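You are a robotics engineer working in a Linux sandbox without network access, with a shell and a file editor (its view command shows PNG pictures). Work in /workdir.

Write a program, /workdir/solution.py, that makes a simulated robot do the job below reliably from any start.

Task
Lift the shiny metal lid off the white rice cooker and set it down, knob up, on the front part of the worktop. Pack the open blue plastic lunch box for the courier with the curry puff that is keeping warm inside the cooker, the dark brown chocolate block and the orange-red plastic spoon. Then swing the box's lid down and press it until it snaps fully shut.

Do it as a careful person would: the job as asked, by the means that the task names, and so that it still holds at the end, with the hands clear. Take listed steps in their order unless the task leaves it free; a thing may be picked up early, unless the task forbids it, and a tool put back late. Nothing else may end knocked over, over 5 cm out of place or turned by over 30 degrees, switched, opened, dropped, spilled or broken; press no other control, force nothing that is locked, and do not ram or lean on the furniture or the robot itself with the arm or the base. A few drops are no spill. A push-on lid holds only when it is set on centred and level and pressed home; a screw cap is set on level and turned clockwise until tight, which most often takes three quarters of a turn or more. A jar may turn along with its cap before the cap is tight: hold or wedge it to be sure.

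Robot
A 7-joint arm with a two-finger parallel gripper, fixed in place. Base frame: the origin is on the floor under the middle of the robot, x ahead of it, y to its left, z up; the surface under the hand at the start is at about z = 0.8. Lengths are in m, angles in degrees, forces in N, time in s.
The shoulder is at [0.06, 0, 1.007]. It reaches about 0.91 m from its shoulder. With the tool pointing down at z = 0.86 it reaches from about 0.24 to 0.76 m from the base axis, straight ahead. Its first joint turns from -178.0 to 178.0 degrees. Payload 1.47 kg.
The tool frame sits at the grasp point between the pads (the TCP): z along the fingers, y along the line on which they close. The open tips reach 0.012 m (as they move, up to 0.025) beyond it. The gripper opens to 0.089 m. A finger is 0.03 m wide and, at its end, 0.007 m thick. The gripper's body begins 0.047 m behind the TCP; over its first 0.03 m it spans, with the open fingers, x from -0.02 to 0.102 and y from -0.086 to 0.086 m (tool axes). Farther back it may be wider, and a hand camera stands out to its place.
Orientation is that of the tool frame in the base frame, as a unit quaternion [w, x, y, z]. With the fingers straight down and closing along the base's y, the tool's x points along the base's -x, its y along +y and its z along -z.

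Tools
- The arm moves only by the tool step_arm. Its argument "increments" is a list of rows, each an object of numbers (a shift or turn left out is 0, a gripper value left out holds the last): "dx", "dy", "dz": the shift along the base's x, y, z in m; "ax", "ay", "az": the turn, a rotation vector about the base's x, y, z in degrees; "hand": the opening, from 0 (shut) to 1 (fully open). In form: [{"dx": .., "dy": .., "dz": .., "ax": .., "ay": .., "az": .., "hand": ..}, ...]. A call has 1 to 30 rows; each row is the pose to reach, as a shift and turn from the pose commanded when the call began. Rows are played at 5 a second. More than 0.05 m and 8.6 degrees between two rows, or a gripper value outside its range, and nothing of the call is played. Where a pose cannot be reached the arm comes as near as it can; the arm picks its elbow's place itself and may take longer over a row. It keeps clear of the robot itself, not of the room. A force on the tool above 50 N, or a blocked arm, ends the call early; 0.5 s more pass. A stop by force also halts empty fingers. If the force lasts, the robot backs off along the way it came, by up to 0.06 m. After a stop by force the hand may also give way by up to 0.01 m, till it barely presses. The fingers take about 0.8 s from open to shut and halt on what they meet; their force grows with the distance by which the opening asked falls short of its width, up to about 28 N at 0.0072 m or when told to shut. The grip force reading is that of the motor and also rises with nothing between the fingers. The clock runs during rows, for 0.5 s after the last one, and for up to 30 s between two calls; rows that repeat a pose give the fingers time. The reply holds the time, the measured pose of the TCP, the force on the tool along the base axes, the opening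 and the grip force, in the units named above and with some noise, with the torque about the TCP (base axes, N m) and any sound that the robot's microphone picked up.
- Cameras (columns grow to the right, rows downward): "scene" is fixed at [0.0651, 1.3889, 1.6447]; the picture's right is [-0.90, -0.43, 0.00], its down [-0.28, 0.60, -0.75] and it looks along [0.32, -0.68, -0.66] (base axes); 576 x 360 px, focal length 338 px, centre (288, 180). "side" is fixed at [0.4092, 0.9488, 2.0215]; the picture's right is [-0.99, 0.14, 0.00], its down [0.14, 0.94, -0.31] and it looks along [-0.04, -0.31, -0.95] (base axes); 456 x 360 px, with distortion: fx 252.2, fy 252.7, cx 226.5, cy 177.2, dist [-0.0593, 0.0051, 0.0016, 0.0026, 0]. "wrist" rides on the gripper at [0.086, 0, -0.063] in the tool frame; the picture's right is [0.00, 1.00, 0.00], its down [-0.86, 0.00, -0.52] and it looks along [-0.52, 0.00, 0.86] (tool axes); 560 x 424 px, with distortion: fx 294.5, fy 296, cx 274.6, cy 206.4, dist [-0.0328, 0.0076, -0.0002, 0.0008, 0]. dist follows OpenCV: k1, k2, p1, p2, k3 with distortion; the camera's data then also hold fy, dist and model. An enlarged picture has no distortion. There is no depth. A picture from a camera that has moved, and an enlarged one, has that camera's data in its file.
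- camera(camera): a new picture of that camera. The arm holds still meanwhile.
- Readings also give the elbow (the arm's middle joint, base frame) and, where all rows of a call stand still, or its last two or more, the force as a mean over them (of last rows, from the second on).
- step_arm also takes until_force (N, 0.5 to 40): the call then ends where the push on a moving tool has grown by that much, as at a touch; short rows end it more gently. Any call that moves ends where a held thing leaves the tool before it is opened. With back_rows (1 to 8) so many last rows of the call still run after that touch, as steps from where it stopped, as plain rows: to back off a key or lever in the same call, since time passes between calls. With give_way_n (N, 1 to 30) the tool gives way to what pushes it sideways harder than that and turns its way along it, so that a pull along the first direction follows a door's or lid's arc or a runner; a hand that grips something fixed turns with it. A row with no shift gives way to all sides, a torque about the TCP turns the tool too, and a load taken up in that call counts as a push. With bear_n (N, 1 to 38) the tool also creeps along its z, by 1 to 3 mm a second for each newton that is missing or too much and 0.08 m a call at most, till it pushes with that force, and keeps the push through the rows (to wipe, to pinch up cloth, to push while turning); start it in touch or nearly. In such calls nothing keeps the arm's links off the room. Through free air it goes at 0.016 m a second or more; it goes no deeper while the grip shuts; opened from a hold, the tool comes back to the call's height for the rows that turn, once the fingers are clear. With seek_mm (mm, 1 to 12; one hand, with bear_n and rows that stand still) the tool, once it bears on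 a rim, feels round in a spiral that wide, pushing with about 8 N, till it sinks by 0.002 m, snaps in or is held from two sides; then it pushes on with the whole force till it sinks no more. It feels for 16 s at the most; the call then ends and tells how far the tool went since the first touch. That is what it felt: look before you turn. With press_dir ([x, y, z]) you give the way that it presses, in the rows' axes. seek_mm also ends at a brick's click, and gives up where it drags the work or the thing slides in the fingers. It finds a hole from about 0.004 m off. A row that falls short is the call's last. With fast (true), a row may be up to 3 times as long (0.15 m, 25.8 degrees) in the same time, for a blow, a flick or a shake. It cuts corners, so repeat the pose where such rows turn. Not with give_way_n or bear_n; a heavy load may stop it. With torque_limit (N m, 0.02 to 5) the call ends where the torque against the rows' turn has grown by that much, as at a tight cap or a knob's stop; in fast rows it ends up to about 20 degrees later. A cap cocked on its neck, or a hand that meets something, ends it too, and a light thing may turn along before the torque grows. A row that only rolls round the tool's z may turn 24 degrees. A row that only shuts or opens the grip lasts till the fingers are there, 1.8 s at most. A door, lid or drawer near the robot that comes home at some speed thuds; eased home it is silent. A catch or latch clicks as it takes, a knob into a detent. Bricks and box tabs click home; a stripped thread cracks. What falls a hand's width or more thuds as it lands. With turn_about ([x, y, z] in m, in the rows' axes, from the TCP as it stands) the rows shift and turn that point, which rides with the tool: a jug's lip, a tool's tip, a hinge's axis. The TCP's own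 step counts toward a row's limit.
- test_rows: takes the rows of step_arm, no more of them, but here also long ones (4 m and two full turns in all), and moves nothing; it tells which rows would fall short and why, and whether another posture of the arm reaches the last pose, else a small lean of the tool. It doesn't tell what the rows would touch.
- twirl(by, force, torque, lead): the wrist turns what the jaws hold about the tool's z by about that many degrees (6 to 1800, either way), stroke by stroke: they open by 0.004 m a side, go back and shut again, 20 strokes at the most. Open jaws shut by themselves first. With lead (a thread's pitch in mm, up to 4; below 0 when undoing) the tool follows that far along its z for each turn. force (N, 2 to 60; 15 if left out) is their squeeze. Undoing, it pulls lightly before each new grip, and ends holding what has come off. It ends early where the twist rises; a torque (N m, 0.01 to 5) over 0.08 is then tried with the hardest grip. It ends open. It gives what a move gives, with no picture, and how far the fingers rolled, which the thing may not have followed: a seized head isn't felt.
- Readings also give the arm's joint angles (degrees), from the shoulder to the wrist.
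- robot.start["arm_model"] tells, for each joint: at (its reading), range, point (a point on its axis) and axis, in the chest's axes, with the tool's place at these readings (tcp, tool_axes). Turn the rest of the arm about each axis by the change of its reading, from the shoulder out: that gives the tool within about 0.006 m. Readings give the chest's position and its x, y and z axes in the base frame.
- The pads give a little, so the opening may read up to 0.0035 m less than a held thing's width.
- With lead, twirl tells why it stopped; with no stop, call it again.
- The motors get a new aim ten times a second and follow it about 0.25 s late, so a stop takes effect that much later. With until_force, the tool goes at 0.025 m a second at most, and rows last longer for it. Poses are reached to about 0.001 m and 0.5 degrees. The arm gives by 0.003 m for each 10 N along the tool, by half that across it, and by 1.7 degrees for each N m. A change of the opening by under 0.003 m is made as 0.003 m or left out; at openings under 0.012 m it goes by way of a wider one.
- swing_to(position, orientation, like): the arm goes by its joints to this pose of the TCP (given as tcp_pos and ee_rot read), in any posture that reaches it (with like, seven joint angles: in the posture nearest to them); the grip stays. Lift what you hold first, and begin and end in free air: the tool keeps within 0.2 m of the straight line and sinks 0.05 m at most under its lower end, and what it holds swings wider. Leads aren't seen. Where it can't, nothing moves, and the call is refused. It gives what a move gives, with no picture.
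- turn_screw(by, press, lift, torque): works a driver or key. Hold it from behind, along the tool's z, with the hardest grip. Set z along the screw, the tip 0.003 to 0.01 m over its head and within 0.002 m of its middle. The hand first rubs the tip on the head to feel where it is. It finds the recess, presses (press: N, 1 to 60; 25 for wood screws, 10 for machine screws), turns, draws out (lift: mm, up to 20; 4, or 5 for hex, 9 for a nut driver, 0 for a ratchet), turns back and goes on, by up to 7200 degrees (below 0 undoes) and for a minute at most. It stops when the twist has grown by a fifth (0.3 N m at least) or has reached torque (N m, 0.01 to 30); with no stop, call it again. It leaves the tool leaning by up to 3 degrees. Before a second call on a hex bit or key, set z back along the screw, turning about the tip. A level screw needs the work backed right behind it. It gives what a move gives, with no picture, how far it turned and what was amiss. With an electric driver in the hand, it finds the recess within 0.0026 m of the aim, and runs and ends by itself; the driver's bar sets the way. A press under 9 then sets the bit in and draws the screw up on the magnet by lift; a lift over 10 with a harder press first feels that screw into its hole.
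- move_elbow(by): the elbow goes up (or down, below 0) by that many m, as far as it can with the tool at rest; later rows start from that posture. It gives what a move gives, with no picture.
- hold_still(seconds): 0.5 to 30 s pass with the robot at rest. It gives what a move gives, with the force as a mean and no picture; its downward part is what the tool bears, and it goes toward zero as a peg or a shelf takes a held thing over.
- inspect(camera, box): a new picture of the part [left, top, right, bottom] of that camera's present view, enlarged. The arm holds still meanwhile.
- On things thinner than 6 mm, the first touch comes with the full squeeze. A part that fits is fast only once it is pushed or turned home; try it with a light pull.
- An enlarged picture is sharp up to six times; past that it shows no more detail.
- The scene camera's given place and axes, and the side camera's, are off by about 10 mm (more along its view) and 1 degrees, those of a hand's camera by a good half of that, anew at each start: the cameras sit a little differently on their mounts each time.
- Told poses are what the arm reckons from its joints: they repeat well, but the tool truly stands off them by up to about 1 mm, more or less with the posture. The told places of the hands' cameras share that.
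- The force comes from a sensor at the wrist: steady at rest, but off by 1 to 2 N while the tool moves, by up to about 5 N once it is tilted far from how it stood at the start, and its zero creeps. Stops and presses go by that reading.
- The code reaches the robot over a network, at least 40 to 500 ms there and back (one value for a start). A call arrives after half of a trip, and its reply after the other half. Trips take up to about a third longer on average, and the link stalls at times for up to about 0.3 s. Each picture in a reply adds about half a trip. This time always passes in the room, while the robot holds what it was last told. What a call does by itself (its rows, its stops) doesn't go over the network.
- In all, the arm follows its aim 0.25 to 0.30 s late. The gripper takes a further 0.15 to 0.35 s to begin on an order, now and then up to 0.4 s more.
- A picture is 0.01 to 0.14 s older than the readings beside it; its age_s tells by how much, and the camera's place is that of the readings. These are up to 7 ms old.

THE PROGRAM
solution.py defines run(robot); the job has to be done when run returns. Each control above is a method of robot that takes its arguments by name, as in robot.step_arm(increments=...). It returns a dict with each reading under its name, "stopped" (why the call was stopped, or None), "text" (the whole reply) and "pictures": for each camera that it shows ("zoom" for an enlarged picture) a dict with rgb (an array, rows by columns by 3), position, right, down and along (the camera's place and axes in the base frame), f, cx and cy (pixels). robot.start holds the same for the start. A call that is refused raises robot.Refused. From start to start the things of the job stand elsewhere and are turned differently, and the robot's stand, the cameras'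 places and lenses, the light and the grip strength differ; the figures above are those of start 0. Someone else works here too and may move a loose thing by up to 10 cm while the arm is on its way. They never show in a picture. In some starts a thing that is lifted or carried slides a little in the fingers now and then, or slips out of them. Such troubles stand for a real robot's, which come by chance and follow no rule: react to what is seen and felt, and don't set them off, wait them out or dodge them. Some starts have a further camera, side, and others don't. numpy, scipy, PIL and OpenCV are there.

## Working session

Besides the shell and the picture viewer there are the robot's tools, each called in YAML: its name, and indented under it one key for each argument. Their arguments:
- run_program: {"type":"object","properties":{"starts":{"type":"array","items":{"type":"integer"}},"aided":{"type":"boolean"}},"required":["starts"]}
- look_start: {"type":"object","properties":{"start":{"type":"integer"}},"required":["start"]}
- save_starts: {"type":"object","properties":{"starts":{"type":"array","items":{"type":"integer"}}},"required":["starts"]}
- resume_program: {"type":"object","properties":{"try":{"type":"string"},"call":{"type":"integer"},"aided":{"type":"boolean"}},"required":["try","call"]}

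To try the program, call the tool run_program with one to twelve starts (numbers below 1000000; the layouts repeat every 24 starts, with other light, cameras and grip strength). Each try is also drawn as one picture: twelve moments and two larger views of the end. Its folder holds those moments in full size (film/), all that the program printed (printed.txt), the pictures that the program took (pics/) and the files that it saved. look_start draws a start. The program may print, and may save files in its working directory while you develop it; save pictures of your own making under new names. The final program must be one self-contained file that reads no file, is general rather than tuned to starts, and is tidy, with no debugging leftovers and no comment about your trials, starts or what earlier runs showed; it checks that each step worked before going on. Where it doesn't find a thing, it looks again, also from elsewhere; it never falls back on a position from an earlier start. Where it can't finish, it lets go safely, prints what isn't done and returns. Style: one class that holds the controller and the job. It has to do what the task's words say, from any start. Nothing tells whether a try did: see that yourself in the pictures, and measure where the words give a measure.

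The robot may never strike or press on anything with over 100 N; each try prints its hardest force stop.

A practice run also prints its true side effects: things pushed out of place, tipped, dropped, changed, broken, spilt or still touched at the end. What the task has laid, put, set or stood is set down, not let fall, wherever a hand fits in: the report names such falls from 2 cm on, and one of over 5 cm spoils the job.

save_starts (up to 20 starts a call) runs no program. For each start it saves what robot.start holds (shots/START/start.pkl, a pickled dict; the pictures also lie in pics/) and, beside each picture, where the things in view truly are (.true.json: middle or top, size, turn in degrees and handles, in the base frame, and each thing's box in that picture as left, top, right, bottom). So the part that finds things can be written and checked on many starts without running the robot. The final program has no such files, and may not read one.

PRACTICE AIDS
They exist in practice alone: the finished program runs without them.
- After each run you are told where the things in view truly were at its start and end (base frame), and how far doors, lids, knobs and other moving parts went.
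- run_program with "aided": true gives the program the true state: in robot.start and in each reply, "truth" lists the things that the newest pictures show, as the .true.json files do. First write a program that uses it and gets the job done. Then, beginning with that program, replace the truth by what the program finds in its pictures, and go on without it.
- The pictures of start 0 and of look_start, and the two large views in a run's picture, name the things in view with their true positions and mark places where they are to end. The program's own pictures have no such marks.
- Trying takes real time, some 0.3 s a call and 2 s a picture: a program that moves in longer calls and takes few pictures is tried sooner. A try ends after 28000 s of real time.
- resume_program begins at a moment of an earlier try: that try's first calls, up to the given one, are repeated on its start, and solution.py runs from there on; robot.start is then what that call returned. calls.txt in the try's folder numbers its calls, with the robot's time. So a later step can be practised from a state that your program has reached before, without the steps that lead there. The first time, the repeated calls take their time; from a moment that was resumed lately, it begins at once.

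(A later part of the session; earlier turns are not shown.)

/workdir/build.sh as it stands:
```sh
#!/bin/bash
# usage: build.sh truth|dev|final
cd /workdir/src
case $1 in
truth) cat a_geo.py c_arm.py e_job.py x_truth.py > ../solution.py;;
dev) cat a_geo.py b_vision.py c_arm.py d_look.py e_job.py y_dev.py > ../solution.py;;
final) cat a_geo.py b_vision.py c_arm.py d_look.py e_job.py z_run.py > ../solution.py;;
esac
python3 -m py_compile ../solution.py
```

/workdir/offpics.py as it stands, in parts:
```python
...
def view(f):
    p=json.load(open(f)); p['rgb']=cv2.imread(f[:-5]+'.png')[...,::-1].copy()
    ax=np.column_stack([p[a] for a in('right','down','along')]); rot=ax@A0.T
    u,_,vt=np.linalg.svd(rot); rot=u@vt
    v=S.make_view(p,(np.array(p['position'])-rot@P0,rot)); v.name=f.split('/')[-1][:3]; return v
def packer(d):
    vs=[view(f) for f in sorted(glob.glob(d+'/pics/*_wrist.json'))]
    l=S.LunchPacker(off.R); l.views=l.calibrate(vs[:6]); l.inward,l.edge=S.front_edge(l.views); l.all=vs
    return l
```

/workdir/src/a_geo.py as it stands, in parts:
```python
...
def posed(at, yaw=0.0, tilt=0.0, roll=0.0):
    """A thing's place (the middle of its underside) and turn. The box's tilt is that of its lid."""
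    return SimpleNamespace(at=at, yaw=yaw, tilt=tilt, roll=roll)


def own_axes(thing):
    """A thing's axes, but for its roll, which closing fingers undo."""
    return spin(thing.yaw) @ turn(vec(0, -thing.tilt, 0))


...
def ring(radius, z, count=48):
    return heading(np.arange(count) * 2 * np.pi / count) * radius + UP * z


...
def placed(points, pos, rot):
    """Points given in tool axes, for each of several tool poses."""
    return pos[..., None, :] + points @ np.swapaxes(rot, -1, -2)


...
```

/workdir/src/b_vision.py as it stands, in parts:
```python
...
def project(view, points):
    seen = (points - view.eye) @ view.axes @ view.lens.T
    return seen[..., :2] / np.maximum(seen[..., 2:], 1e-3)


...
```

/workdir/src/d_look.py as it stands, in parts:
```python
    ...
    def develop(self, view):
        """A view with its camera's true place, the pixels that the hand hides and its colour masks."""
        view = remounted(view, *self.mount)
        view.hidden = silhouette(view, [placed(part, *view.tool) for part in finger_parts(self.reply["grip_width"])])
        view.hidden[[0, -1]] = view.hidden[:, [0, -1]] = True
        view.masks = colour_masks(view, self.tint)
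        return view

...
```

run_program:
  starts: [167,169,174,178]

```text
start 167: the program ran to its end; ended at 38 s after 19 calls; force stops 0; side effects: none; picture: runs/051_start167/film.png
truly, at the start (base frame, m): rice cooker lid middle [0.74, 0.295, 0.982], turned -135.0 degrees; worktop top [0.45, 0.63, 0.8], turned 180.0 degrees; lunch box top [0.419, 0.146, 0.804], turned -172.0 degrees; chocolate block middle [0.448, 0.548, 0.81], turned -72.0 degrees; soup spoon middle [0.404, 0.671, 0.803], turned 41.0 degrees; lunch box lid middle [0.434, 0.035, 0.91], turned to 105.0 degrees (shut 0.0, open 105.0)
truly, at the end (base frame, m): rice cooker lid middle [0.74, 0.295, 0.982], turned -135.0 degrees; worktop top [0.45, 0.63, 0.8], turned 180.0 degrees; lunch box top [0.419, 0.146, 0.804], turned -172.0 degrees; chocolate block middle [0.448, 0.548, 0.81], turned -72.0 degrees; soup spoon middle [0.404, 0.671, 0.803], turned 41.0 degrees; lunch box lid middle [0.434, 0.035, 0.91], turned to 105.0 degrees (shut 0.0, open 105.0); mixer whisk middle [0.597, 0.05, 1.078], turned to -0.0 degrees (shut 0.0, open 360.0); garlic powder jar middle [0.88, 0.253, 1.097], turned -117.0 degrees; coriander seed jar middle [0.88, 0.305, 1.122], turned -113.0 degrees; mixer head middle [0.779, 0.05, 1.142], turned to 52.0 degrees (shut 0.0, open 52.0); baking soda jar middle [0.885, 0.197, 1.085], turned -125.0 degrees; almond drop bottle middle [0.885, 0.197, 1.16], turned -125.0 degrees; rice cooker pot middle [0.74, 0.295, 0.899], turned -135.0 degrees; cumin jar middle [0.88, 0.36, 1.11], turned -118.0 degrees; rice cooker middle [0.737, 0.298, 0.875], turned -135.0 degrees; cook lever middle [0.648, 0.387, 0.871], turned to -0.0 degrees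 (shut 0.0, open 16.0)
truly, parts that move: lunch box lid turns from 0 (shut) to 105 (open) degrees: 105 at the start, 105 to 105 on the way, 105 at the end; mixer whisk turns from 0 (shut) to 360 (open) degrees: -0 at the start, -0 to -0 on the way, -0 at the end; water temperature dial turns from 0 (shut) to 240 (open) degrees: 0 at the start, 0 to 0 on the way, 0 at the end; dispenser tap turns from 0 (shut) to 60 (open) degrees: 0 at the start, 0 to 0 on the way, 0 at the end; mixer head turns from 0 (shut) to 52 (open) degrees: 52 at the start, 52 to 52 on the way, 52 at the end; cook lever turns from 0 (shut) to 16 (open) degrees: -0 at the start, -0 to -0 on the way, -0 at the end
END the arm fell short of its aim

start 169: the program ran to its end; ended at 38 s after 20 calls; force stops 0; side effects: none; picture: runs/051_start169/film.png
truly, at the start (base frame, m): rice cooker lid middle [0.668, 0.378, 0.982], turned -90.0 degrees; worktop top [0.226, 0.41, 0.8], turned -135.0 degrees; lunch box top [0.491, 0.027, 0.804], turned -172.0 degrees; chocolate block middle [0.264, 0.286, 0.81], turned -31.0 degrees; soup spoon middle [0.182, 0.409, 0.803], turned 118.0 degrees; lunch box lid middle [0.506, -0.084, 0.91], turned to 105.0 degrees (shut 0.0, open 105.0); lunch box middle [0.491, 0.027, 0.821], turned -172.0 degrees
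truly, at the end (base frame, m): rice cooker lid middle [0.668, 0.378, 0.982], turned -90.0 degrees; worktop top [0.226, 0.41, 0.8], turned -135.0 degrees; lunch box top [0.491, 0.027, 0.804], turned -172.0 degrees; chocolate block middle [0.264, 0.286, 0.81], turned -31.0 degrees; soup spoon middle [0.182, 0.409, 0.803], turned 118.0 degrees; lunch box lid middle [0.506, -0.084, 0.91], turned to 105.0 degrees (shut 0.0, open 105.0); canister lid middle [0.562, 0.548, 1.045], turned -135.0 degrees; cumin jar middle [0.721, 0.523, 1.11], turned -73.0 degrees; coriander seed jar middle [0.76, 0.485, 1.122], turned -68.0 degrees; oregano jar middle [0.682, 0.562, 1.105], turned -67.0 degrees; garlic powder jar middle [0.797, 0.448, 1.097], turned -72.0 degrees; cinnamon jar middle [0.643, 0.601, 1.115], turned -77.0 degrees; rice cooker pot middle [0.668, 0.378, 0.899], turned -90.0 degrees; baking soda jar middle [0.84, 0.412, 1.085], turned -80.0 degrees; almond drop bottle middle [0.84, 0.412, 1.16], turned -80.0 degrees; cook lever middle [0.538, 0.378, 0.871], turned to -0.0 degrees (shut 0.0, open 16.0)
truly, parts that move: lunch box lid turns from 0 (shut) to 105 (open) degrees: 105 at the start, 105 to 105 on the way, 105 at the end; mixer whisk turns from 0 (shut) to 360 (open) degrees: -0 at the start, -0 to -0 on the way, -0 at the end; cook lever turns from 0 (shut) to 16 (open) degrees: -0 at the start, -0 to -0 on the way, -0 at the end; mixer head turns from 0 (shut) to 52 (open) degrees: 52 at the start, 52 to 52 on the way, 52 at the end
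END the arm fell short of its aim

start 174: the program ran to its end; ended at 619 s after 286 calls; force stops 0; side effects: none; picture: runs/051_start174/film.png
truly, at the start (base frame, m): rice cooker lid middle [0.69, -0.155, 0.982], turned -135.0 degrees; worktop top [0.4, 0.18, 0.8], turned 180.0 degrees; lunch box top [0.368, -0.279, 0.804], turned -71.0 degrees; chocolate block middle [0.368, 0.083, 0.81], turned -78.0 degrees; soup spoon middle [0.342, 0.207, 0.803], turned 159.0 degrees; lunch box lid middle [0.474, -0.243, 0.91], turned to 105.0 degrees (shut 0.0, open 105.0); canister lid middle [0.735, 0.04, 1.045], turned 180.0 degrees; cook lever middle [0.598, -0.063, 0.871], turned to -0.0 degrees (shut 0.0, open 16.0); mango middle [0.62, 0.226, 0.888], turned -160.0 degrees
truly, at the end (base frame, m): rice cooker lid middle [0.484, -0.063, 0.853], turned -154.0 degrees; worktop top [0.4, 0.18, 0.8], turned 180.0 degrees; curry puff middle [0.69, -0.164, 0.853], turned 180.0 degrees; lunch box top [0.368, -0.279, 0.804], turned -71.0 degrees; chocolate block middle [0.368, 0.083, 0.81], turned -78.0 degrees; soup spoon middle [0.342, 0.207, 0.803], turned 159.0 degrees; lunch box lid middle [0.474, -0.243, 0.91], turned to 105.0 degrees (shut 0.0, open 105.0)
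truly, parts that move: lunch box lid turns from 0 (shut) to 105 (open) degrees: 105 at the start, 105 to 105 on the way, 105 at the end; cook lever turns from 0 (shut) to 16 (open) degrees: -0 at the start, -0 to 16 on the way, 16 at the end; mixer whisk turns from 0 (shut) to 360 (open) degrees: -0 at the start, -0 to -0 on the way, -0 at the end; mixer head turns from 0 (shut) to 52 (open) degrees: 52 at the start, 52 to 52 on the way, 52 at the end
lean cost 0
found [ 0.531 -0.05   0.899] 86 0.69
move_lid: missed the lid
move_lid: cannot find the lid
move_lid: cannot find the lid
move_lid: cannot find the lid
move_lid: cannot find the lid
move_lid: cannot find the lid
move_lid: cannot find the lid
move_lid: cannot find the lid
END cannot find the lid

start 178: the program ran to its end; ended at 48 s after 23 calls; force stops 0; side effects: none; picture: runs/051_start178/film.png
truly, at the start (base frame, m): rice cooker lid middle [0.74, 0.245, 0.982], turned -135.0 degrees; worktop top [0.45, 0.58, 0.8], turned 180.0 degrees; lunch box top [0.402, 0.173, 0.804], turned -122.0 degrees; chocolate block middle [0.402, 0.392, 0.81], turned 76.0 degrees; soup spoon middle [0.351, 0.621, 0.803], turned 54.0 degrees; lunch box lid middle [0.497, 0.114, 0.91], turned to 105.0 degrees (shut 0.0, open 105.0); lunch box middle [0.402, 0.173, 0.821], turned -122.0 degrees; cook lever middle [0.648, 0.337, 0.871], turned to -0.0 degrees (shut 0.0, open 16.0); mixer whisk middle [0.597, 0.0, 1.078], turned to -0.0 degrees (shut 0.0, open 360.0); canister lid middle [0.785, 0.44, 1.045], turned 180.0 degrees; rice cooker pot middle [0.74, 0.245, 0.899], turned -135.0 degrees; rice cooker middle [0.737, 0.248, 0.875], turned -135.0 degrees
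truly, at the end (base frame, m): rice cooker lid middle [0.74, 0.245, 0.982], turned -135.0 degrees; worktop top [0.45, 0.58, 0.8], turned 180.0 degrees; lunch box top [0.402, 0.173, 0.804], turned -122.0 degrees; chocolate block middle [0.402, 0.392, 0.81], turned 76.0 degrees; soup spoon middle [0.351, 0.621, 0.803], turned 54.0 degrees; lunch box lid middle [0.497, 0.114, 0.91], turned to 105.0 degrees (shut 0.0, open 105.0); garlic powder jar middle [0.88, 0.203, 1.097], turned -117.0 degrees; coriander seed jar middle [0.88, 0.255, 1.122], turned -113.0 degrees; mixer whisk middle [0.597, 0.0, 1.078], turned to -0.0 degrees (shut 0.0, open 360.0); baking soda jar middle [0.885, 0.147, 1.085], turned -125.0 degrees; almond drop bottle middle [0.885, 0.147, 1.16], turned -125.0 degrees; cumin jar middle [0.88, 0.31, 1.11], turned -118.0 degrees; rice cooker pot middle [0.74, 0.245, 0.899], turned -135.0 degrees; mixer head middle [0.779, 0.0, 1.142], turned to 52.0 degrees (shut 0.0, open 52.0); oregano jar middle [0.88, 0.365, 1.105], turned -113.0 degrees; canister lid middle [0.785, 0.44, 1.045], turned 180.0 degrees
truly, parts that move: lunch box lid turns from 0 (shut) to 105 (open) degrees: 105 at the start, 105 to 105 on the way, 105 at the end; cook lever turns from 0 (shut) to 16 (open) degrees: -0 at the start, -0 to -0 on the way, -0 at the end; mixer whisk turns from 0 (shut) to 360 (open) degrees: -0 at the start, -0 to -0 on the way, -0 at the end; mixer head turns from 0 (shut) to 52 (open) degrees: 52 at the start, 52 to 52 on the way, 52 at the end; water temperature dial turns from 0 (shut) to 240 (open) degrees: 0 at the start, 0 to 0 on the way, 0 at the end
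END the arm fell short of its aim
```

```bash
cd /workdir && grep -n -E "PIC|SEEN|PLAN plan_knob|RECOVER" runs/051_start174/log.txt | sed -n 9,34p | cut -c1-140; python3 - <<'E'
import cv2,numpy as np,off,solution as S
l=off.packer('runs/051_start174'); sh=l.sh
k=[i for i,s in enumerate(sh) if 'lid' in s['things'] and s['things']['lid'][2]][0]; print(k)
m=S.posed(*sh[k]['things']['lid']); print(m)
ims=[]
for i in (10,11,k,k+1):
    l.reply={'grip_width':0.089}; v=l.develop(off.view(sh[i])); im=v.rgb.astype(np.uint8)[...,::-1].copy()
    for pts in (S.ring(S.LID_RADIUS,S.LID_RIM),S.ring(S.KNOB_RADIUS,S.LID_HEIGHT-0.005,16)):
        for p in S.project(v,S.placed(pts,m.at,S.own_axes(m))): cv2.circle(im,tuple(int(x) for x in p),1,(0,0,255),-1)
    ims.append(cv2.resize(im,None,fx=.7,fy=.7,interpolation=cv2.INTER_AREA))
cv2.imwrite('v/l174.png',np.hstack(ims))
E
```

```text
26:PIC 7 overview
32:PIC 8 spot lid
33:SEEN lid [ 0.69  -0.155  0.954] 0 0 score 1.07 shown 1.00  d 1 0.5s
35:PIC 9 spot lid
36:SEEN lid [ 0.69  -0.155  0.954] 0 0 score 0.98 shown 1.00  d 0 0.5s
53:PIC 10 spot lid
54:UNSEEN lid
58:PIC 11 spot lid
59:UNSEEN lid
64:PIC 12 spot lid
65:UNSEEN lid
69:PIC 13 spot lid
70:UNSEEN lid
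76:PIC 14 spot lid
77:UNSEEN lid
81:PIC 15 spot lid
82:UNSEEN lid
87:PIC 16 spot lid
88:UNSEEN lid
93:PIC 17 spot lid
94:UNSEEN lid
98:PIC 18 spot lid
99:UNSEEN lid
105:PIC 19 spot lid
106:UNSEEN lid
110:PIC 20 spot lid
19
namespace(at=array([ 0.53143614, -0.05023716,  0.89874683]), yaw=np.float64(-0.23601035436182988), tilt=np.float64(1.4999775015056311), roll=0.0)
```

View /workdir/v/l174.png

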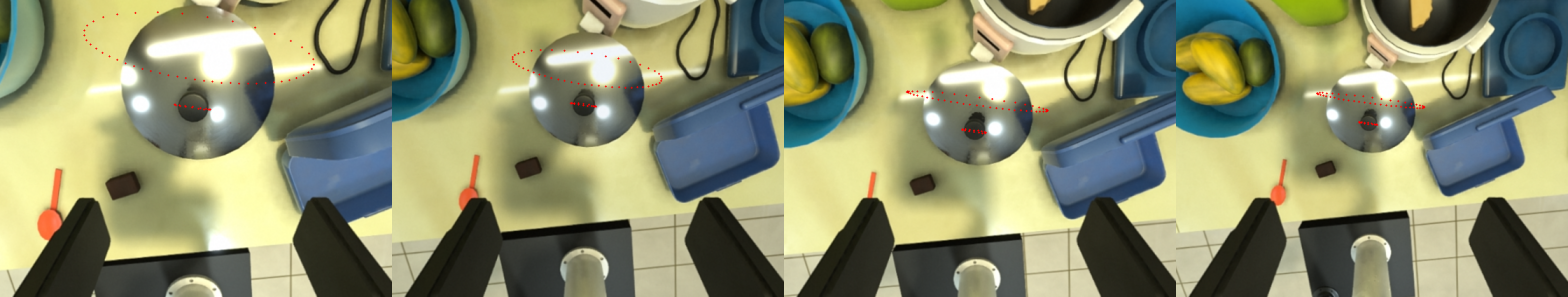

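```bash
cd /workdir && ls && md5sum solution.py final_*.py && wc -l final_95d18a33.py src/* && diff -r src src_95d18a33 | head -300
```

```text
__pycache__
base.py
build.sh
colours.pkl
data.py
dropper.py
dropper_lid.py
ed.py
exp.py
exp1.py
exp_head.py
exp_spoon.py
fake.py
final_2a3783d0.py
final_57ffd47b.py
final_95d18a33.py
g.py
inbox.py
items.pkl
label.py
lay.py
leaner.py
log.txt
mont.py
mounts.pkl
off.py
offpics.py
old_sol.py
pics
pk.py
px.pkl
rep.sh
runs
sh.py
shots
showmap.py
solution.py
src
src_57ffd47b
src_95d18a33
src_v1
src_v2
src_v3
start0
t1.py
t2.py
t3.py
t4.py
t_171.py
t_175.py
t_askew.py
t_askew2.py
t_box.py
t_box2.py
t_box3.py
t_bright.py
t_bundle.py
t_cal.py
t_cast.py
t_cast2.py
t_col.py
t_fin.py
t_fshape.py
t_items.py
t_items2.py
t_kin.py
t_lean.py
t_lean2.py
t_lid.py
t_lid2.py
t_light.py
t_mask.py
t_one.py
t_open.py
t_open2.py
t_open3.py
t_proj.py
t_px.py
t_rect.py
t_ring.py
t_room.py
t_rot.py
t_route.py
t_sc.py
t_skew.py
t_spot.py
t_sq.py
t_stat.py
t_tint.py
t_wedge.py
tab.py
two.py
v
vlib.py
41bf7d357d393f3fd773452ab46e501c  solution.py
2a3783d04bc3b5c62b85026032cddf12  final_2a3783d0.py
57ffd47b4888181fdb2174b9b636a64b  final_57ffd47b.py
95d18a33fc90a95e0b54b8d590ca9b5a  final_95d18a33.py
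  1563 final_95d18a33.py
   391 src/a_geo.py
   330 src/b_vision.py
   378 src/c_arm.py
   253 src/d_look.py
   257 src/e_job.py
   101 src/x_truth.py
    63 src/y_dev.py
     4 src/z_run.py
  3340 total
diff -r src/a_geo.py src_95d18a33/a_geo.py
54d53
< KNOB_TURNS = np.array([0, -20, 20, -45, 45]) * DEG
168c167
<     return spin(thing.yaw) @ turn(vec(0, -thing.tilt, 0))
---
>     return spin(thing.yaw) @ turn([0, -thing.tilt, 0])
333,335c332
<     axes = own_axes(thing).T @ rot
<     if name == "lid":
<         axes = spin(-azimuth(axes[:, 0])) @ axes
---
>     axes = (spin(azimuth(rot[:, 0])) if name == "lid" else own_axes(thing)).T @ rot
diff -r src/b_vision.py src_95d18a33/b_vision.py
136d135
<         "knob": (light < 0.2) & ~brown & (red > -0.2) & (blue < 0.55),
237,242d235
< def edge_field(image):
<     """For each pixel, a complex number up to one in size, at twice the angle across the edge there."""
<     slopes = ((cv2.Sobel(image, -1, 0, 1) + 1j * cv2.Sobel(image, -1, 1, 0)) ** 2).sum(axis=-1)
<     return slopes / (np.abs(slopes) + 0.3)
< 
< 
251,252c244,246
<         visible = grown(sample(view, ~view.hidden, sheet) > 0.99, -2)
<         edges, shown = edges + visible * edge_field(sample(view, view.logs, sheet)), shown + visible
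---
>         top, visible = sample(view, view.logs, sheet), grown(sample(view, ~view.hidden, sheet) > 0.99, -2)
>         slopes = ((cv2.Sobel(top, -1, 0, 1) + 1j * cv2.Sobel(top, -1, 1, 0)) ** 2).sum(axis=-1)
>         edges, shown = edges + visible * slopes / (np.abs(slopes) + 0.3), shown + visible
291,318d284
< 
< 
< def fit_leaning_lid(views, cooker, bearing):
<     """The lid on its edge against the cooker near this bearing, scored by how well two views show knob and rim."""
<     fields = [edge_field(view.logs) * ~grown(view.hidden, 2) for view in views]
<     fields = [cv2.GaussianBlur(np.dstack([field.real, field.imag]), (0, 0), 1) for field in fields]
<     head, stem = ring(KNOB_RADIUS - 0.0035, LID_HEIGHT - 0.004, 10), ring(0.004, LID_HEIGHT - 0.02, 10)
< 
<     def lid(side, distance, skew, tilt):
<         at = flat(cooker) + heading(side) * distance[..., None] + vec(0, 0, TABLE + LID_RADIUS * np.sin(tilt) - 0.002)
<         return posed(at, side + np.pi + skew, tilt)
< 
<     def score(thing, view, field):
<         pose = thing.at, own_axes(thing)
<         knob, rim = placed(np.vstack([head, stem]), *pose), placed(ring(LID_RADIUS, LID_RIM), *pose)
<         halo = placed(head, *pose).mean(axis=1, keepdims=True) + ring(KNOB_RADIUS + 0.007, 0, 24) @ view.axes.T
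<         on_knob, around = (sample(view, view.masks["knob"], points).mean(axis=-1) for points in (knob, halo))
<         way = np.angle(np.gradient(project(view, rim) @ [1j, 1], axis=-1))
<         on_rim = -(sample(view, field, rim) @ [1, 1j] * np.exp(-2j * way)).real.mean(axis=-1)
<         return on_knob * (1 - around) * (0.6 + on_rim)
< 
<     def cost(*x):
<         return -np.sort([score(lid(*x), view, field) for view, field in zip(views, fields)], axis=0)[-2:].sum(axis=0)
< 
<     best, value = search(cost, [(bearing - 0.3, bearing + 0.3), (0.11, 0.19), (-0.45, 0.45), (0.8, 1.5)], 80)
<     found = lid(*best)
<     found.score, found.shown = -value / 2, 1.0
<     return found
diff -r src/c_arm.py src_95d18a33/c_arm.py
172,174c172,173
<             local = (points - thing.at) @ own_axes(thing)
<             return np.minimum(cylinder_distance(local, LID_RADIUS, -0.2, dome_height(norm(flat(local)))),
<                               cylinder_distance(local, KNOB_RADIUS + 0.008, 0, LID_HEIGHT))
---
>             return np.minimum(cylinder_distance(local, LID_RADIUS, 0, thing.at[2] + dome_height(norm(flat(local)))),
>                               cylinder_distance(local, KNOB_RADIUS + 0.008, 0, thing.at[2] + LID_HEIGHT))
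258c257
<         yaw, pitches = (lid.yaw, (-22, -34, -45)) if lid.tilt else (azimuth(lid.at - self.shoulder), (20, 34, 6))
---
>         swings = np.array([0, -20, 20, -45, 45]) * DEG
260,261c259,261
<         for pitch in pitches:
<             pos, rot = grip_pose("lid", lid, attitude(yaw + KNOB_TURNS, pitch * DEG), width)
---
>         for pitch in (20, 34, 6):
>             rot = attitude(azimuth(lid.at - self.shoulder) + swings, pitch * DEG)
>             pos = grip_pose("lid", lid, rot, width)[0]
263c263
<             costs += self.strain(pos + UP * 0.06, rot) + 3 * np.abs(KNOB_TURNS) + abs(pitch - pitches[0]) / 5
---
>             costs += self.strain(pos + UP * 0.06, rot) + 3 * np.abs(swings) + abs(pitch - 20) / 5
310,311c310
<         leans_away = load.rot[2, 0] < 0
<         swing = np.repeat(KNOB_TURNS * (2.5 if leans_away else 1), len(spots))
---
>         swing = np.repeat(np.array([0, -20, 20, -45, 45]) * DEG, len(spots))
diff -r src/d_look.py src_95d18a33/d_look.py
117,124d116
<     def spot_leaning_lid(self, views):
<         """Note the lid's pose if the views show it leaning against the front of the cooker."""
<         bearings = azimuth(-self.inward) + np.array([-50, -25, 0, 25, 50]) * DEG
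<         match = best_of([fit_leaning_lid(views, self.things["cooker"].at, bearing) for bearing in bearings])
<         if is_plain(match):
<             self.things["lid"] = match
<         return is_plain(match)
< 
152,153c144,145
<         places, views = self.search_places(name), []
<         near = 0.26 if name in ("chocolate", "spoon") else 0.33
---
>         places = self.search_places(name)
>         near = 0.33 if name in ("box", "curry puff") else 0.26
158,159c150
<                 views.append(self.look())
<                 if self.spot(name, views[-1]):
---
>                 if self.spot(name):
161,162c152
<         if name != "lid" or len(views) < 2 or not self.spot_leaning_lid(views):
<             raise RuntimeError(f"cannot find the {name}")
---
>         raise RuntimeError(f"cannot find the {name}")
diff -r src/e_job.py src_95d18a33/e_job.py
28,29d27
<             if name == "lid" and thing.tilt:
<                 return pos, rot, plan.width
108c106
<             if "lid" not in self.things or self.things["lid"].tilt:
---
>             if "lid" not in self.things:
```

```bash
cd /workdir && rm -rf src_lean && cp -r src src_lean && rm -rf src && cp -r src_95d18a33 src && ./build.sh final && md5sum solution.py && sed -n 1,400p solution.py
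```

```text
95d18a33fc90a95e0b54b8d590ca9b5a  solution.py
"""Take the lid off the rice cooker, pack the lunch box and snap it shut.

The hand's camera is calibrated on the fingers and the box. Things are found by fitting their
silhouettes to patches of their colour, grasps and routes are chosen by their clearance, and
each step is checked by sight or touch and repeated if it has not worked.
"""
from collections import defaultdict
from functools import cache
from itertools import cycle
from types import SimpleNamespace

import cv2
import numpy as np
from scipy import ndimage
from scipy.optimize import differential_evolution, least_squares
from scipy.signal import fftconvolve
from scipy.spatial.transform import Rotation

# Sizes are in metres, angles in radians unless they go through DEG.
DEG = np.pi / 180
UP = np.array([0.0, 0.0, 1.0])
TABLE = 0.8
FULL_OPENING, SMALLEST_GRIP_STEP = 0.089, 0.0031
TRAVEL_HEIGHT, SURVEY_HEIGHT, REACH = TABLE + 0.25, TABLE + 0.52, 0.91

POT_RADIUS, POT_FLOOR, POT_RIM = 0.09, TABLE + 0.042, TABLE + 0.16
COOKER_RADIUS, LEVER_REACH, LEVER_TOP = 0.125, 0.145, TABLE + 0.09
LID_RADIUS, LID_RIM, LID_DOME, LID_HEIGHT, LID_SEAT = 0.101, 0.008, 0.027, 0.056, TABLE + 0.154
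KNOB_RADIUS = 0.0185

BOX_HALF, BOX_INNER = np.array([0.105, 0.069]), np.array([0.091, 0.055])
BOX_FLOOR, BOX_RIM = TABLE + 0.004, TABLE + 0.043
HINGE = np.array([0.0, 0.071, TABLE + 0.044])
FLAP_DEPTH, FLAP_OPEN, FLAP_AJAR = 0.031, 105 * DEG, 3 * DEG
THUMB_BAR_HALF = np.array([0.035, 0.012])

SIZES = {"curry puff": np.array([0.076, 0.042, 0.022]),
         "chocolate": np.array([0.045, 0.032, 0.02]),
         "spoon": np.array([0.13, 0.039, 0.007])}
HANDLE_WIDTH, BOWL_LENGTH = 0.01, 0.06

# How each thing is gripped: spare opening, height of the fingertips and of the grip over its foot,
# the hand's most skew and roll, its least and most pitch, and its least, best and most shift along it.
# The spoon's thin handle is pinched with the corners of the pads, which reach down to the worktop.
GRASPS = {
    "lid": SimpleNamespace(spare=0.034, gap=0.028, height=0.048),
    "curry puff": SimpleNamespace(spare=0.016, gap=0.002, height=0.009, skew=4 * DEG, roll=16 * DEG,
                                  pitch=(0, 30 * DEG), along=(-0.012, 0.0, 0.012)),
    "chocolate": SimpleNamespace(spare=0.022, gap=0.003, height=0.009, skew=8 * DEG, roll=12 * DEG,
                                 pitch=(0, 30 * DEG), along=(-0.006, 0.0, 0.006)),
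    "spoon": SimpleNamespace(spare=0.018, gap=0.0, height=0.002, skew=10 * DEG, roll=3.5 * DEG,
                             pitch=(15 * DEG, 28 * DEG), along=(-0.048, -0.016, -0.013))}
HOVER, CARRY_HEIGHT, RELEASE_SPARE = 0.11, 0.057, 0.01

# The costs above which a pose is too tight to be worth trying, and too tight to be safe.
TIGHT, UNSAFE = 70, 130

# Where the items go in the box's frame; the lane along the hinge is kept for the spoon.
SLOTS = {"curry puff": [(0.038, -0.018), (-0.038, -0.018)],
         "chocolate": [(0.05, -0.02), (-0.05, -0.02)],
         "spoon": [(0.0, 0.028)]}
SPOON_LANE = 0.006

# The lid's middle is aimed this far behind the worktop's front edge.
LID_DEPTH = 0.18

# The lid and the search for a thing stay within this distance past the cooker, toward the crowded end.
MOST_ASIDE = 0.17

# The logarithm of the brightness from which a colour channel may be clipped.
CLIPPED = np.log(250)

CELL = 0.005
GRID = np.stack(np.meshgrid(np.arange(-0.2, 1.0, CELL), np.arange(-0.9, 1.0, CELL), TABLE,
                            indexing="ij"), axis=-1)[:, :, 0]


# ---------------------------------------------------------------- geometry

def norm(v):
    return np.linalg.norm(v, axis=-1)


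def unit(v):
    return v / np.maximum(norm(v), 1e-9)[..., None]


def dot(a, b):
    return np.sum(a * b, axis=-1)


def vec(x, y, z):
    return np.stack(np.broadcast_arrays(x, y, z), axis=-1).astype(float)


def heading(angle):
    return vec(np.cos(angle), np.sin(angle), 0)


def azimuth(v):
    return np.arctan2(v[..., 1], v[..., 0])


def flat(v):
    return v * [1, 1, 0]


def wrap(angle):
    return (angle + np.pi) % (2 * np.pi) - np.pi


def turn(rotation_vector):
    v = np.asarray(rotation_vector, float)
    return Rotation.from_rotvec(v.reshape(-1, 3)).as_matrix().reshape(v.shape + (3,))


def spin(angle):
    return turn(vec(0, 0, angle))


def apply(rotation, v):
    return np.einsum("...ij,...j->...i", rotation, v)


def attitude(yaw, pitch=0.0, roll=0.0):
    """Tool axes, fingers down, camera toward yaw. Pitch lifts the camera, roll one finger."""
    return (spin(yaw) @ turn(vec(roll, 0, 0)) @ turn(vec(0, -np.asarray(pitch), 0))
            @ np.diag([1.0, -1.0, -1.0]))


def lean_and_yaw(rotation):
    """Split tool axes into a lean from upright (a rotation vector) and a yaw."""
    axis = np.cross(-UP, rotation[:, 2])
    lean = unit(axis) * np.arctan2(norm(axis), -rotation[2, 2])
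    return lean, azimuth(turn(-lean) @ rotation[:, 0])


def corner_angle(a, b, opposite):
    """The angle between two sides of a triangle."""
    return np.arccos(np.clip((a ** 2 + b ** 2 - opposite ** 2) / (2 * a * b), -1, 1))


def excess(value, limit):
    return np.maximum(value - limit, 0)


def prism_distance(points, half, bottom, top, radius=0.0):
    """Signed distance to an upright prism on a rounded rectangle around the origin."""
    q = np.abs(points[..., :2]) - half + radius
    side = norm(np.maximum(q, 0)) + np.minimum(q.max(axis=-1), 0) - radius
    height = np.maximum(bottom - points[..., 2], points[..., 2] - top)
    return (np.hypot(np.maximum(side, 0), np.maximum(height, 0))
            + np.minimum(np.maximum(side, height), 0))


def cylinder_distance(points, radius, bottom, top):
    return prism_distance(points, radius, bottom, top, radius)


def posed(at, yaw=0.0, tilt=0.0, roll=0.0):
    """A thing's place (the middle of its underside) and turn. The box's tilt is that of its lid."""
    return SimpleNamespace(at=at, yaw=yaw, tilt=tilt, roll=roll)


def own_axes(thing):
    """A thing's axes, but for its roll, which closing fingers undo."""
    return spin(thing.yaw) @ turn([0, -thing.tilt, 0])


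def into(thing, points):
    """Base-frame points in the frame of a thing that has a place and a yaw."""
    return (points - flat(thing.at)) @ spin(thing.yaw)


def out_of(thing, points):
    return np.asarray(points) @ spin(thing.yaw).T + flat(thing.at)


def flap_axes(angle):
    """Axes of the box's lid in the box's frame; they are the box's own when it is shut."""
    return turn(vec(-angle, 0, 0))


def ring(radius, z, count=48):
    return heading(np.arange(count) * 2 * np.pi / count) * radius + UP * z


def rounded_rectangle(half, radius, z):
    angles = (np.arange(4)[:, None] + np.linspace(0, 1, 6)).ravel() * np.pi / 2
    signs = np.repeat([[1, 1], [-1, 1], [-1, -1], [1, -1]], 6, axis=0)
    centres = signs * (np.asarray(half) - radius)
    return vec(centres[:, 0], centres[:, 1], z) + heading(angles) * radius


def block(*ranges):
    return np.stack(np.meshgrid(*ranges), axis=-1).reshape(-1, 3)


def padded(points, margin):
    """The corners of a cube around each point."""
    return (points[:, None] + block(*[(-margin, margin)] * 3)).reshape(-1, 3)


@cache
def shape(name):
    """The convex parts of a thing in its own frame; the box's lid is given shut, from its hinge."""
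    if name == "box":
        tray, flap = (np.vstack([rounded_rectangle(BOX_HALF - inset, 0.022, z) for inset, z in levels])
                      for levels in ([(0.013, TABLE), (0.001, BOX_RIM)], [(0.002, 0), (0.002, 0.012), (0.0065, 0.028)]))
        return [tray, flap - flat(HINGE)]
    length, width, height = SIZES[name]
    if name == "spoon":
        bowl = ring(1, 0.005, 20) * [BOWL_LENGTH / 2, width / 2, 1] + [(length - BOWL_LENGTH) / 2, 0, 0]
        return [bowl, block((-length / 2, 0.01), (-HANDLE_WIDTH / 2, HANDLE_WIDTH / 2), (0, 0.003))]
    if name == "chocolate":
        foot = rounded_rectangle((length / 2, width / 2), 0.003, 0)
    else:
        arc = heading(np.linspace(0, np.pi, 13)) * [length / 2, width - 0.004, 0] - [0, width / 2 - 0.004, 0]
        foot = np.vstack([arc, block((-0.035, 0.035), -width / 2, 0)])
    return [np.vstack([foot + UP * 0.002, foot + UP * (height - 0.002)])]


def solids(name, thing):
    """The convex parts of a thing in the base frame."""
    if name == "box":
        tray, flap = shape(name)
        return [out_of(thing, tray), out_of(thing, flap @ flap_axes(thing.tilt).T + HINGE)]
    axes = own_axes(thing) @ turn([thing.roll, 0, 0])
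    return [part @ axes.T + thing.at for part in shape(name)]


def finger_parts(opening):
    """Generous convex parts that hold the fingers and their links, in tool axes."""
    y, tip = opening / 2, tip_reach(opening)
    pad = np.vstack([block((-0.017, 0.017), (y - 0.001, y + 0.009), tip + 0.001),
                     block((-0.017, 0.017), (y - 0.001, y + 0.017), tip - 0.042)])
    link = np.vstack([block((-0.016, 0.016), (y, y + 0.024), tip - 0.038),
                      block((-0.018, 0.018), (0.0, 0.045 + y / 2), -0.07)])
    return [part * [1, side, 1] for part in (pad, link) for side in (1, -1)]


def tip_reach(opening):
    """How far the fingertips stand beyond the TCP at this opening."""
    return np.sqrt(0.055 ** 2 - (opening / 2 - 0.009) ** 2) - 0.03


def hand_points(opening):
    """Points on the edges of the fingers, knuckles, body and camera, in tool axes."""
    y, tip = opening / 2, tip_reach(opening)
    swing = np.arcsin((y - 0.009) / 0.055) + 27 * DEG
    knuckle = (0.007, 0.035 + 0.056 * np.sin(swing), 0.056 * np.cos(swing) - 0.091)
    both_sides = [
        [(0.016, y, tip - 0.04), (0.016, y, tip), (0.0, y, tip)],
        [(0.016, y + 0.007, tip - 0.04), (0.016, y + 0.007, tip)],
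        [(0.009, y + 0.0135, tip - 0.009), (0.009, y + 0.0135, tip - 0.038),
         (0.009, y + 0.02, tip - 0.046), knuckle],
        [(0.029, 0.0, -0.047), (0.029, 0.03, -0.047), (0.038, 0.01, -0.15), (0.04, 0.02, -0.26)],
        [(0.018, 0.052, -0.047), (0.018, 0.047, -0.15), (0.02, 0.04, -0.26)]]
    one_side = [
        [(0.036, 0.005, -0.122), (0.0745, 0.013, -0.077), (0.0975, 0.013, -0.065),
         (0.1095, 0.013, -0.085), (0.0875, 0.013, -0.098)],
        [(-0.034, 0.018, -0.083), (-0.056, 0.018, -0.083), (-0.056, 0.018, -0.12)]]
    points = []
    for line in both_sides + one_side:
        mirrors = [(sx, sy, 1) for sx in ((1, -1) if line in both_sides else (1,)) for sy in (1, -1)]
        for a, b in zip(np.array(line), np.array(line[1:])):
            run = np.linspace(a, b, int(norm(b - a) / (0.016 if b[2] > -0.2 else 0.04)) + 2)
            points += [run * mirror for mirror in mirrors]
    return np.unique(np.round(np.vstack(points), 4), axis=0)


def outline(opening, load):
    """Points on the hand and on what it holds, in tool axes."""
    return np.vstack([hand_points(opening)] + ([load.points] if load else []))


def lowest_tip(rotation, opening):
    """How far the lowest fingertip corner lies below the TCP."""
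    down = -rotation[..., 2, :]
    return (0.016 * np.abs(down[..., 0]) + (opening / 2 + 0.007) * np.abs(down[..., 1])
            + tip_reach(opening) * down[..., 2])


def footprint(name):
    """Points around the foot of a thing, in its own frame."""
    if name == "lid":
        return ring(LID_RADIUS, 0, 40)
    half = SIZES[name][:2] / 2
    if name == "spoon":
        bowl = ring(1, 0, 12) * [BOWL_LENGTH / 2, half[1], 0] + [half[0] - BOWL_LENGTH / 2, 0, 0]
        handle = [(x, y * HANDLE_WIDTH / 2, 0) for x in np.linspace(-half[0], 0, 5) for y in (-1, 1)]
        return np.vstack([bowl, handle])
    corners = rounded_rectangle(half, 0.006 if name == "chocolate" else 0.015, 0)[::2]
    return np.vstack([corners, ring(1, 0, 4) * np.r_[half, 0]])


def dome_height(radius):
    """How high the lid's dome stands over its foot, this far from its middle."""
    return LID_DOME - (LID_DOME - LID_RIM) * np.minimum(radius / LID_RADIUS, 1) ** 2


def resting_on(lid, name, thing):
    """An item's pose, raised and tilted so that it rests on the lid and the worktop around it."""
    points = footprint(name)
    radius = norm(flat(out_of(thing, points) - lid.at))
    ground = TABLE + dome_height(radius) * (radius < LID_RADIUS)
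    slope = np.polyfit(points[:, 0], ground, 1)[0]
    return posed(flat(thing.at) + UP * np.max(ground - slope * points[:, 0]), thing.yaw, slope)


def grip_lines(name, thing):
    """The yaws of the hand at which an item can be gripped, each with its width there."""
    length, width = SIZES[name][0], HANDLE_WIDTH if name == "spoon" else SIZES[name][1]
    lines = [(thing.yaw, width), (thing.yaw + np.pi, width)]
    if name == "chocolate":
        lines += [(thing.yaw + np.pi / 2, length), (thing.yaw - np.pi / 2, length)]
    return lines


def grip_pose(name, thing, rot, width, along=0.0):
    """The tool pose with these axes whose fingers stand on either side of a thing."""
    style = GRASPS[name]
    middle = heading(thing.yaw) * np.asarray(along)[..., None] + UP * style.height
    rise = style.gap + lowest_tip(rot, width) - style.height
    lean = own_axes(thing) @ spin(-thing.yaw)
    return thing.at + apply(lean, middle + rot[..., 2] * (rise / rot[..., 2, 2])[..., None]), lean @ rot


def as_load(name, thing, pose, width):
    """How a thing sits in the hand: the tool's axes in its frame, its foot and outline in the tool's."""
    pos, rot = pose
    axes = (spin(azimuth(rot[:, 0])) if name == "lid" else own_axes(thing)).T @ rot
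    foot = (thing.at - pos) @ rot
    return SimpleNamespace(name=name, width=width, rot=axes, foot=foot, points=foot + footprint(name) @ axes)


def carried(pose, before, after):
    """A tool pose that has moved along with a thing."""
    rot = spin(after.yaw - before.yaw)
    return after.at + rot @ (pose[0] - before.at), rot @ pose[1]


def has_moved(before, after, distance, angle):
    return norm(after.at - before.at) > distance or abs(wrap(after.yaw - before.yaw)) > angle


def placed(points, pos, rot):
    """Points given in tool axes, for each of several tool poses."""
    return pos[..., None, :] + points @ np.swapaxes(rot, -1, -2)


def on_map(values, points):
    """What a map over GRID holds at these points."""
    cells = np.rint((points[..., :2] - GRID[0, 0, :2]) / CELL).astype(int)
    cells = np.clip(cells, 0, np.array(values.shape) - 1)
    return values[cells[..., 0], cells[..., 1]]


def signed_distance(inside):
    """For each cell of a map, how far it lies inside the marked area; negative outside."""
    return (ndimage.distance_transform_edt(inside) - ndimage.distance_transform_edt(~inside)) * CELL


def shortfall(margin, distance):
    """A cost for coming closer than the margin: about one for the first millimetre."""
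    missing = excess(margin, distance) * 1000
    return missing + missing ** 2 / 5


def search(cost, bounds, rounds=30):
    """Minimise a cost that takes one array of candidates per bounded variable."""
    found = differential_evolution(lambda x: cost(*x), bounds, maxiter=rounds, popsize=12, tol=0,
                                   seed=0, polish=False, vectorized=True, updating="deferred")
    return found.x, found.fun


def cheapest_profile(cost, heights, first, last):
    """The level at which to pass each station, given a cost for each station and level, and its total."""
    totals, choices = np.where(np.arange(len(heights)) == first, 0, np.inf), []
    for column in cost:
        climb = np.r_[0, np.cumsum((column[1:] + column[:-1]) / 2 * np.diff(heights) / 0.026)]
        options = totals[:, None] + np.abs(climb - climb[:, None]) + column
        choices.append(options.argmin(axis=0))
        totals = options.min(axis=0)
    levels = [last]
    for choice in choices[::-1]:
        levels.insert(0, choice[levels[0]])
    return np.maximum(levels[:-1], levels[1:]), totals[last]


# ------------------------------------------------------------------ vision

def make_view(picture, tool):
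    """A picture without distortion and with its colours as logarithms, its camera and the tool's pose."""
    lens = np.array([[picture["f"], 0, picture["cx"]], [0, picture.get("fy", picture["f"]), picture["cy"]], [0, 0, 1]])
    maps = cv2.initUndistortRectifyMap(lens, np.asarray(picture.get("dist", np.zeros(5)), float), None, lens,
                                       picture["rgb"].shape[1::-1], cv2.CV_32FC1)
    rgb = cv2.remap(picture["rgb"].astype(np.float32), *maps, cv2.INTER_LINEAR, borderMode=cv2.BORDER_REPLICATE)
    return SimpleNamespace(rgb=rgb, logs=np.log(cv2.GaussianBlur(rgb, (0, 0), 0.9) + 4), lens=lens, tool=tool,
                           eye=np.array(picture["position"]),
```

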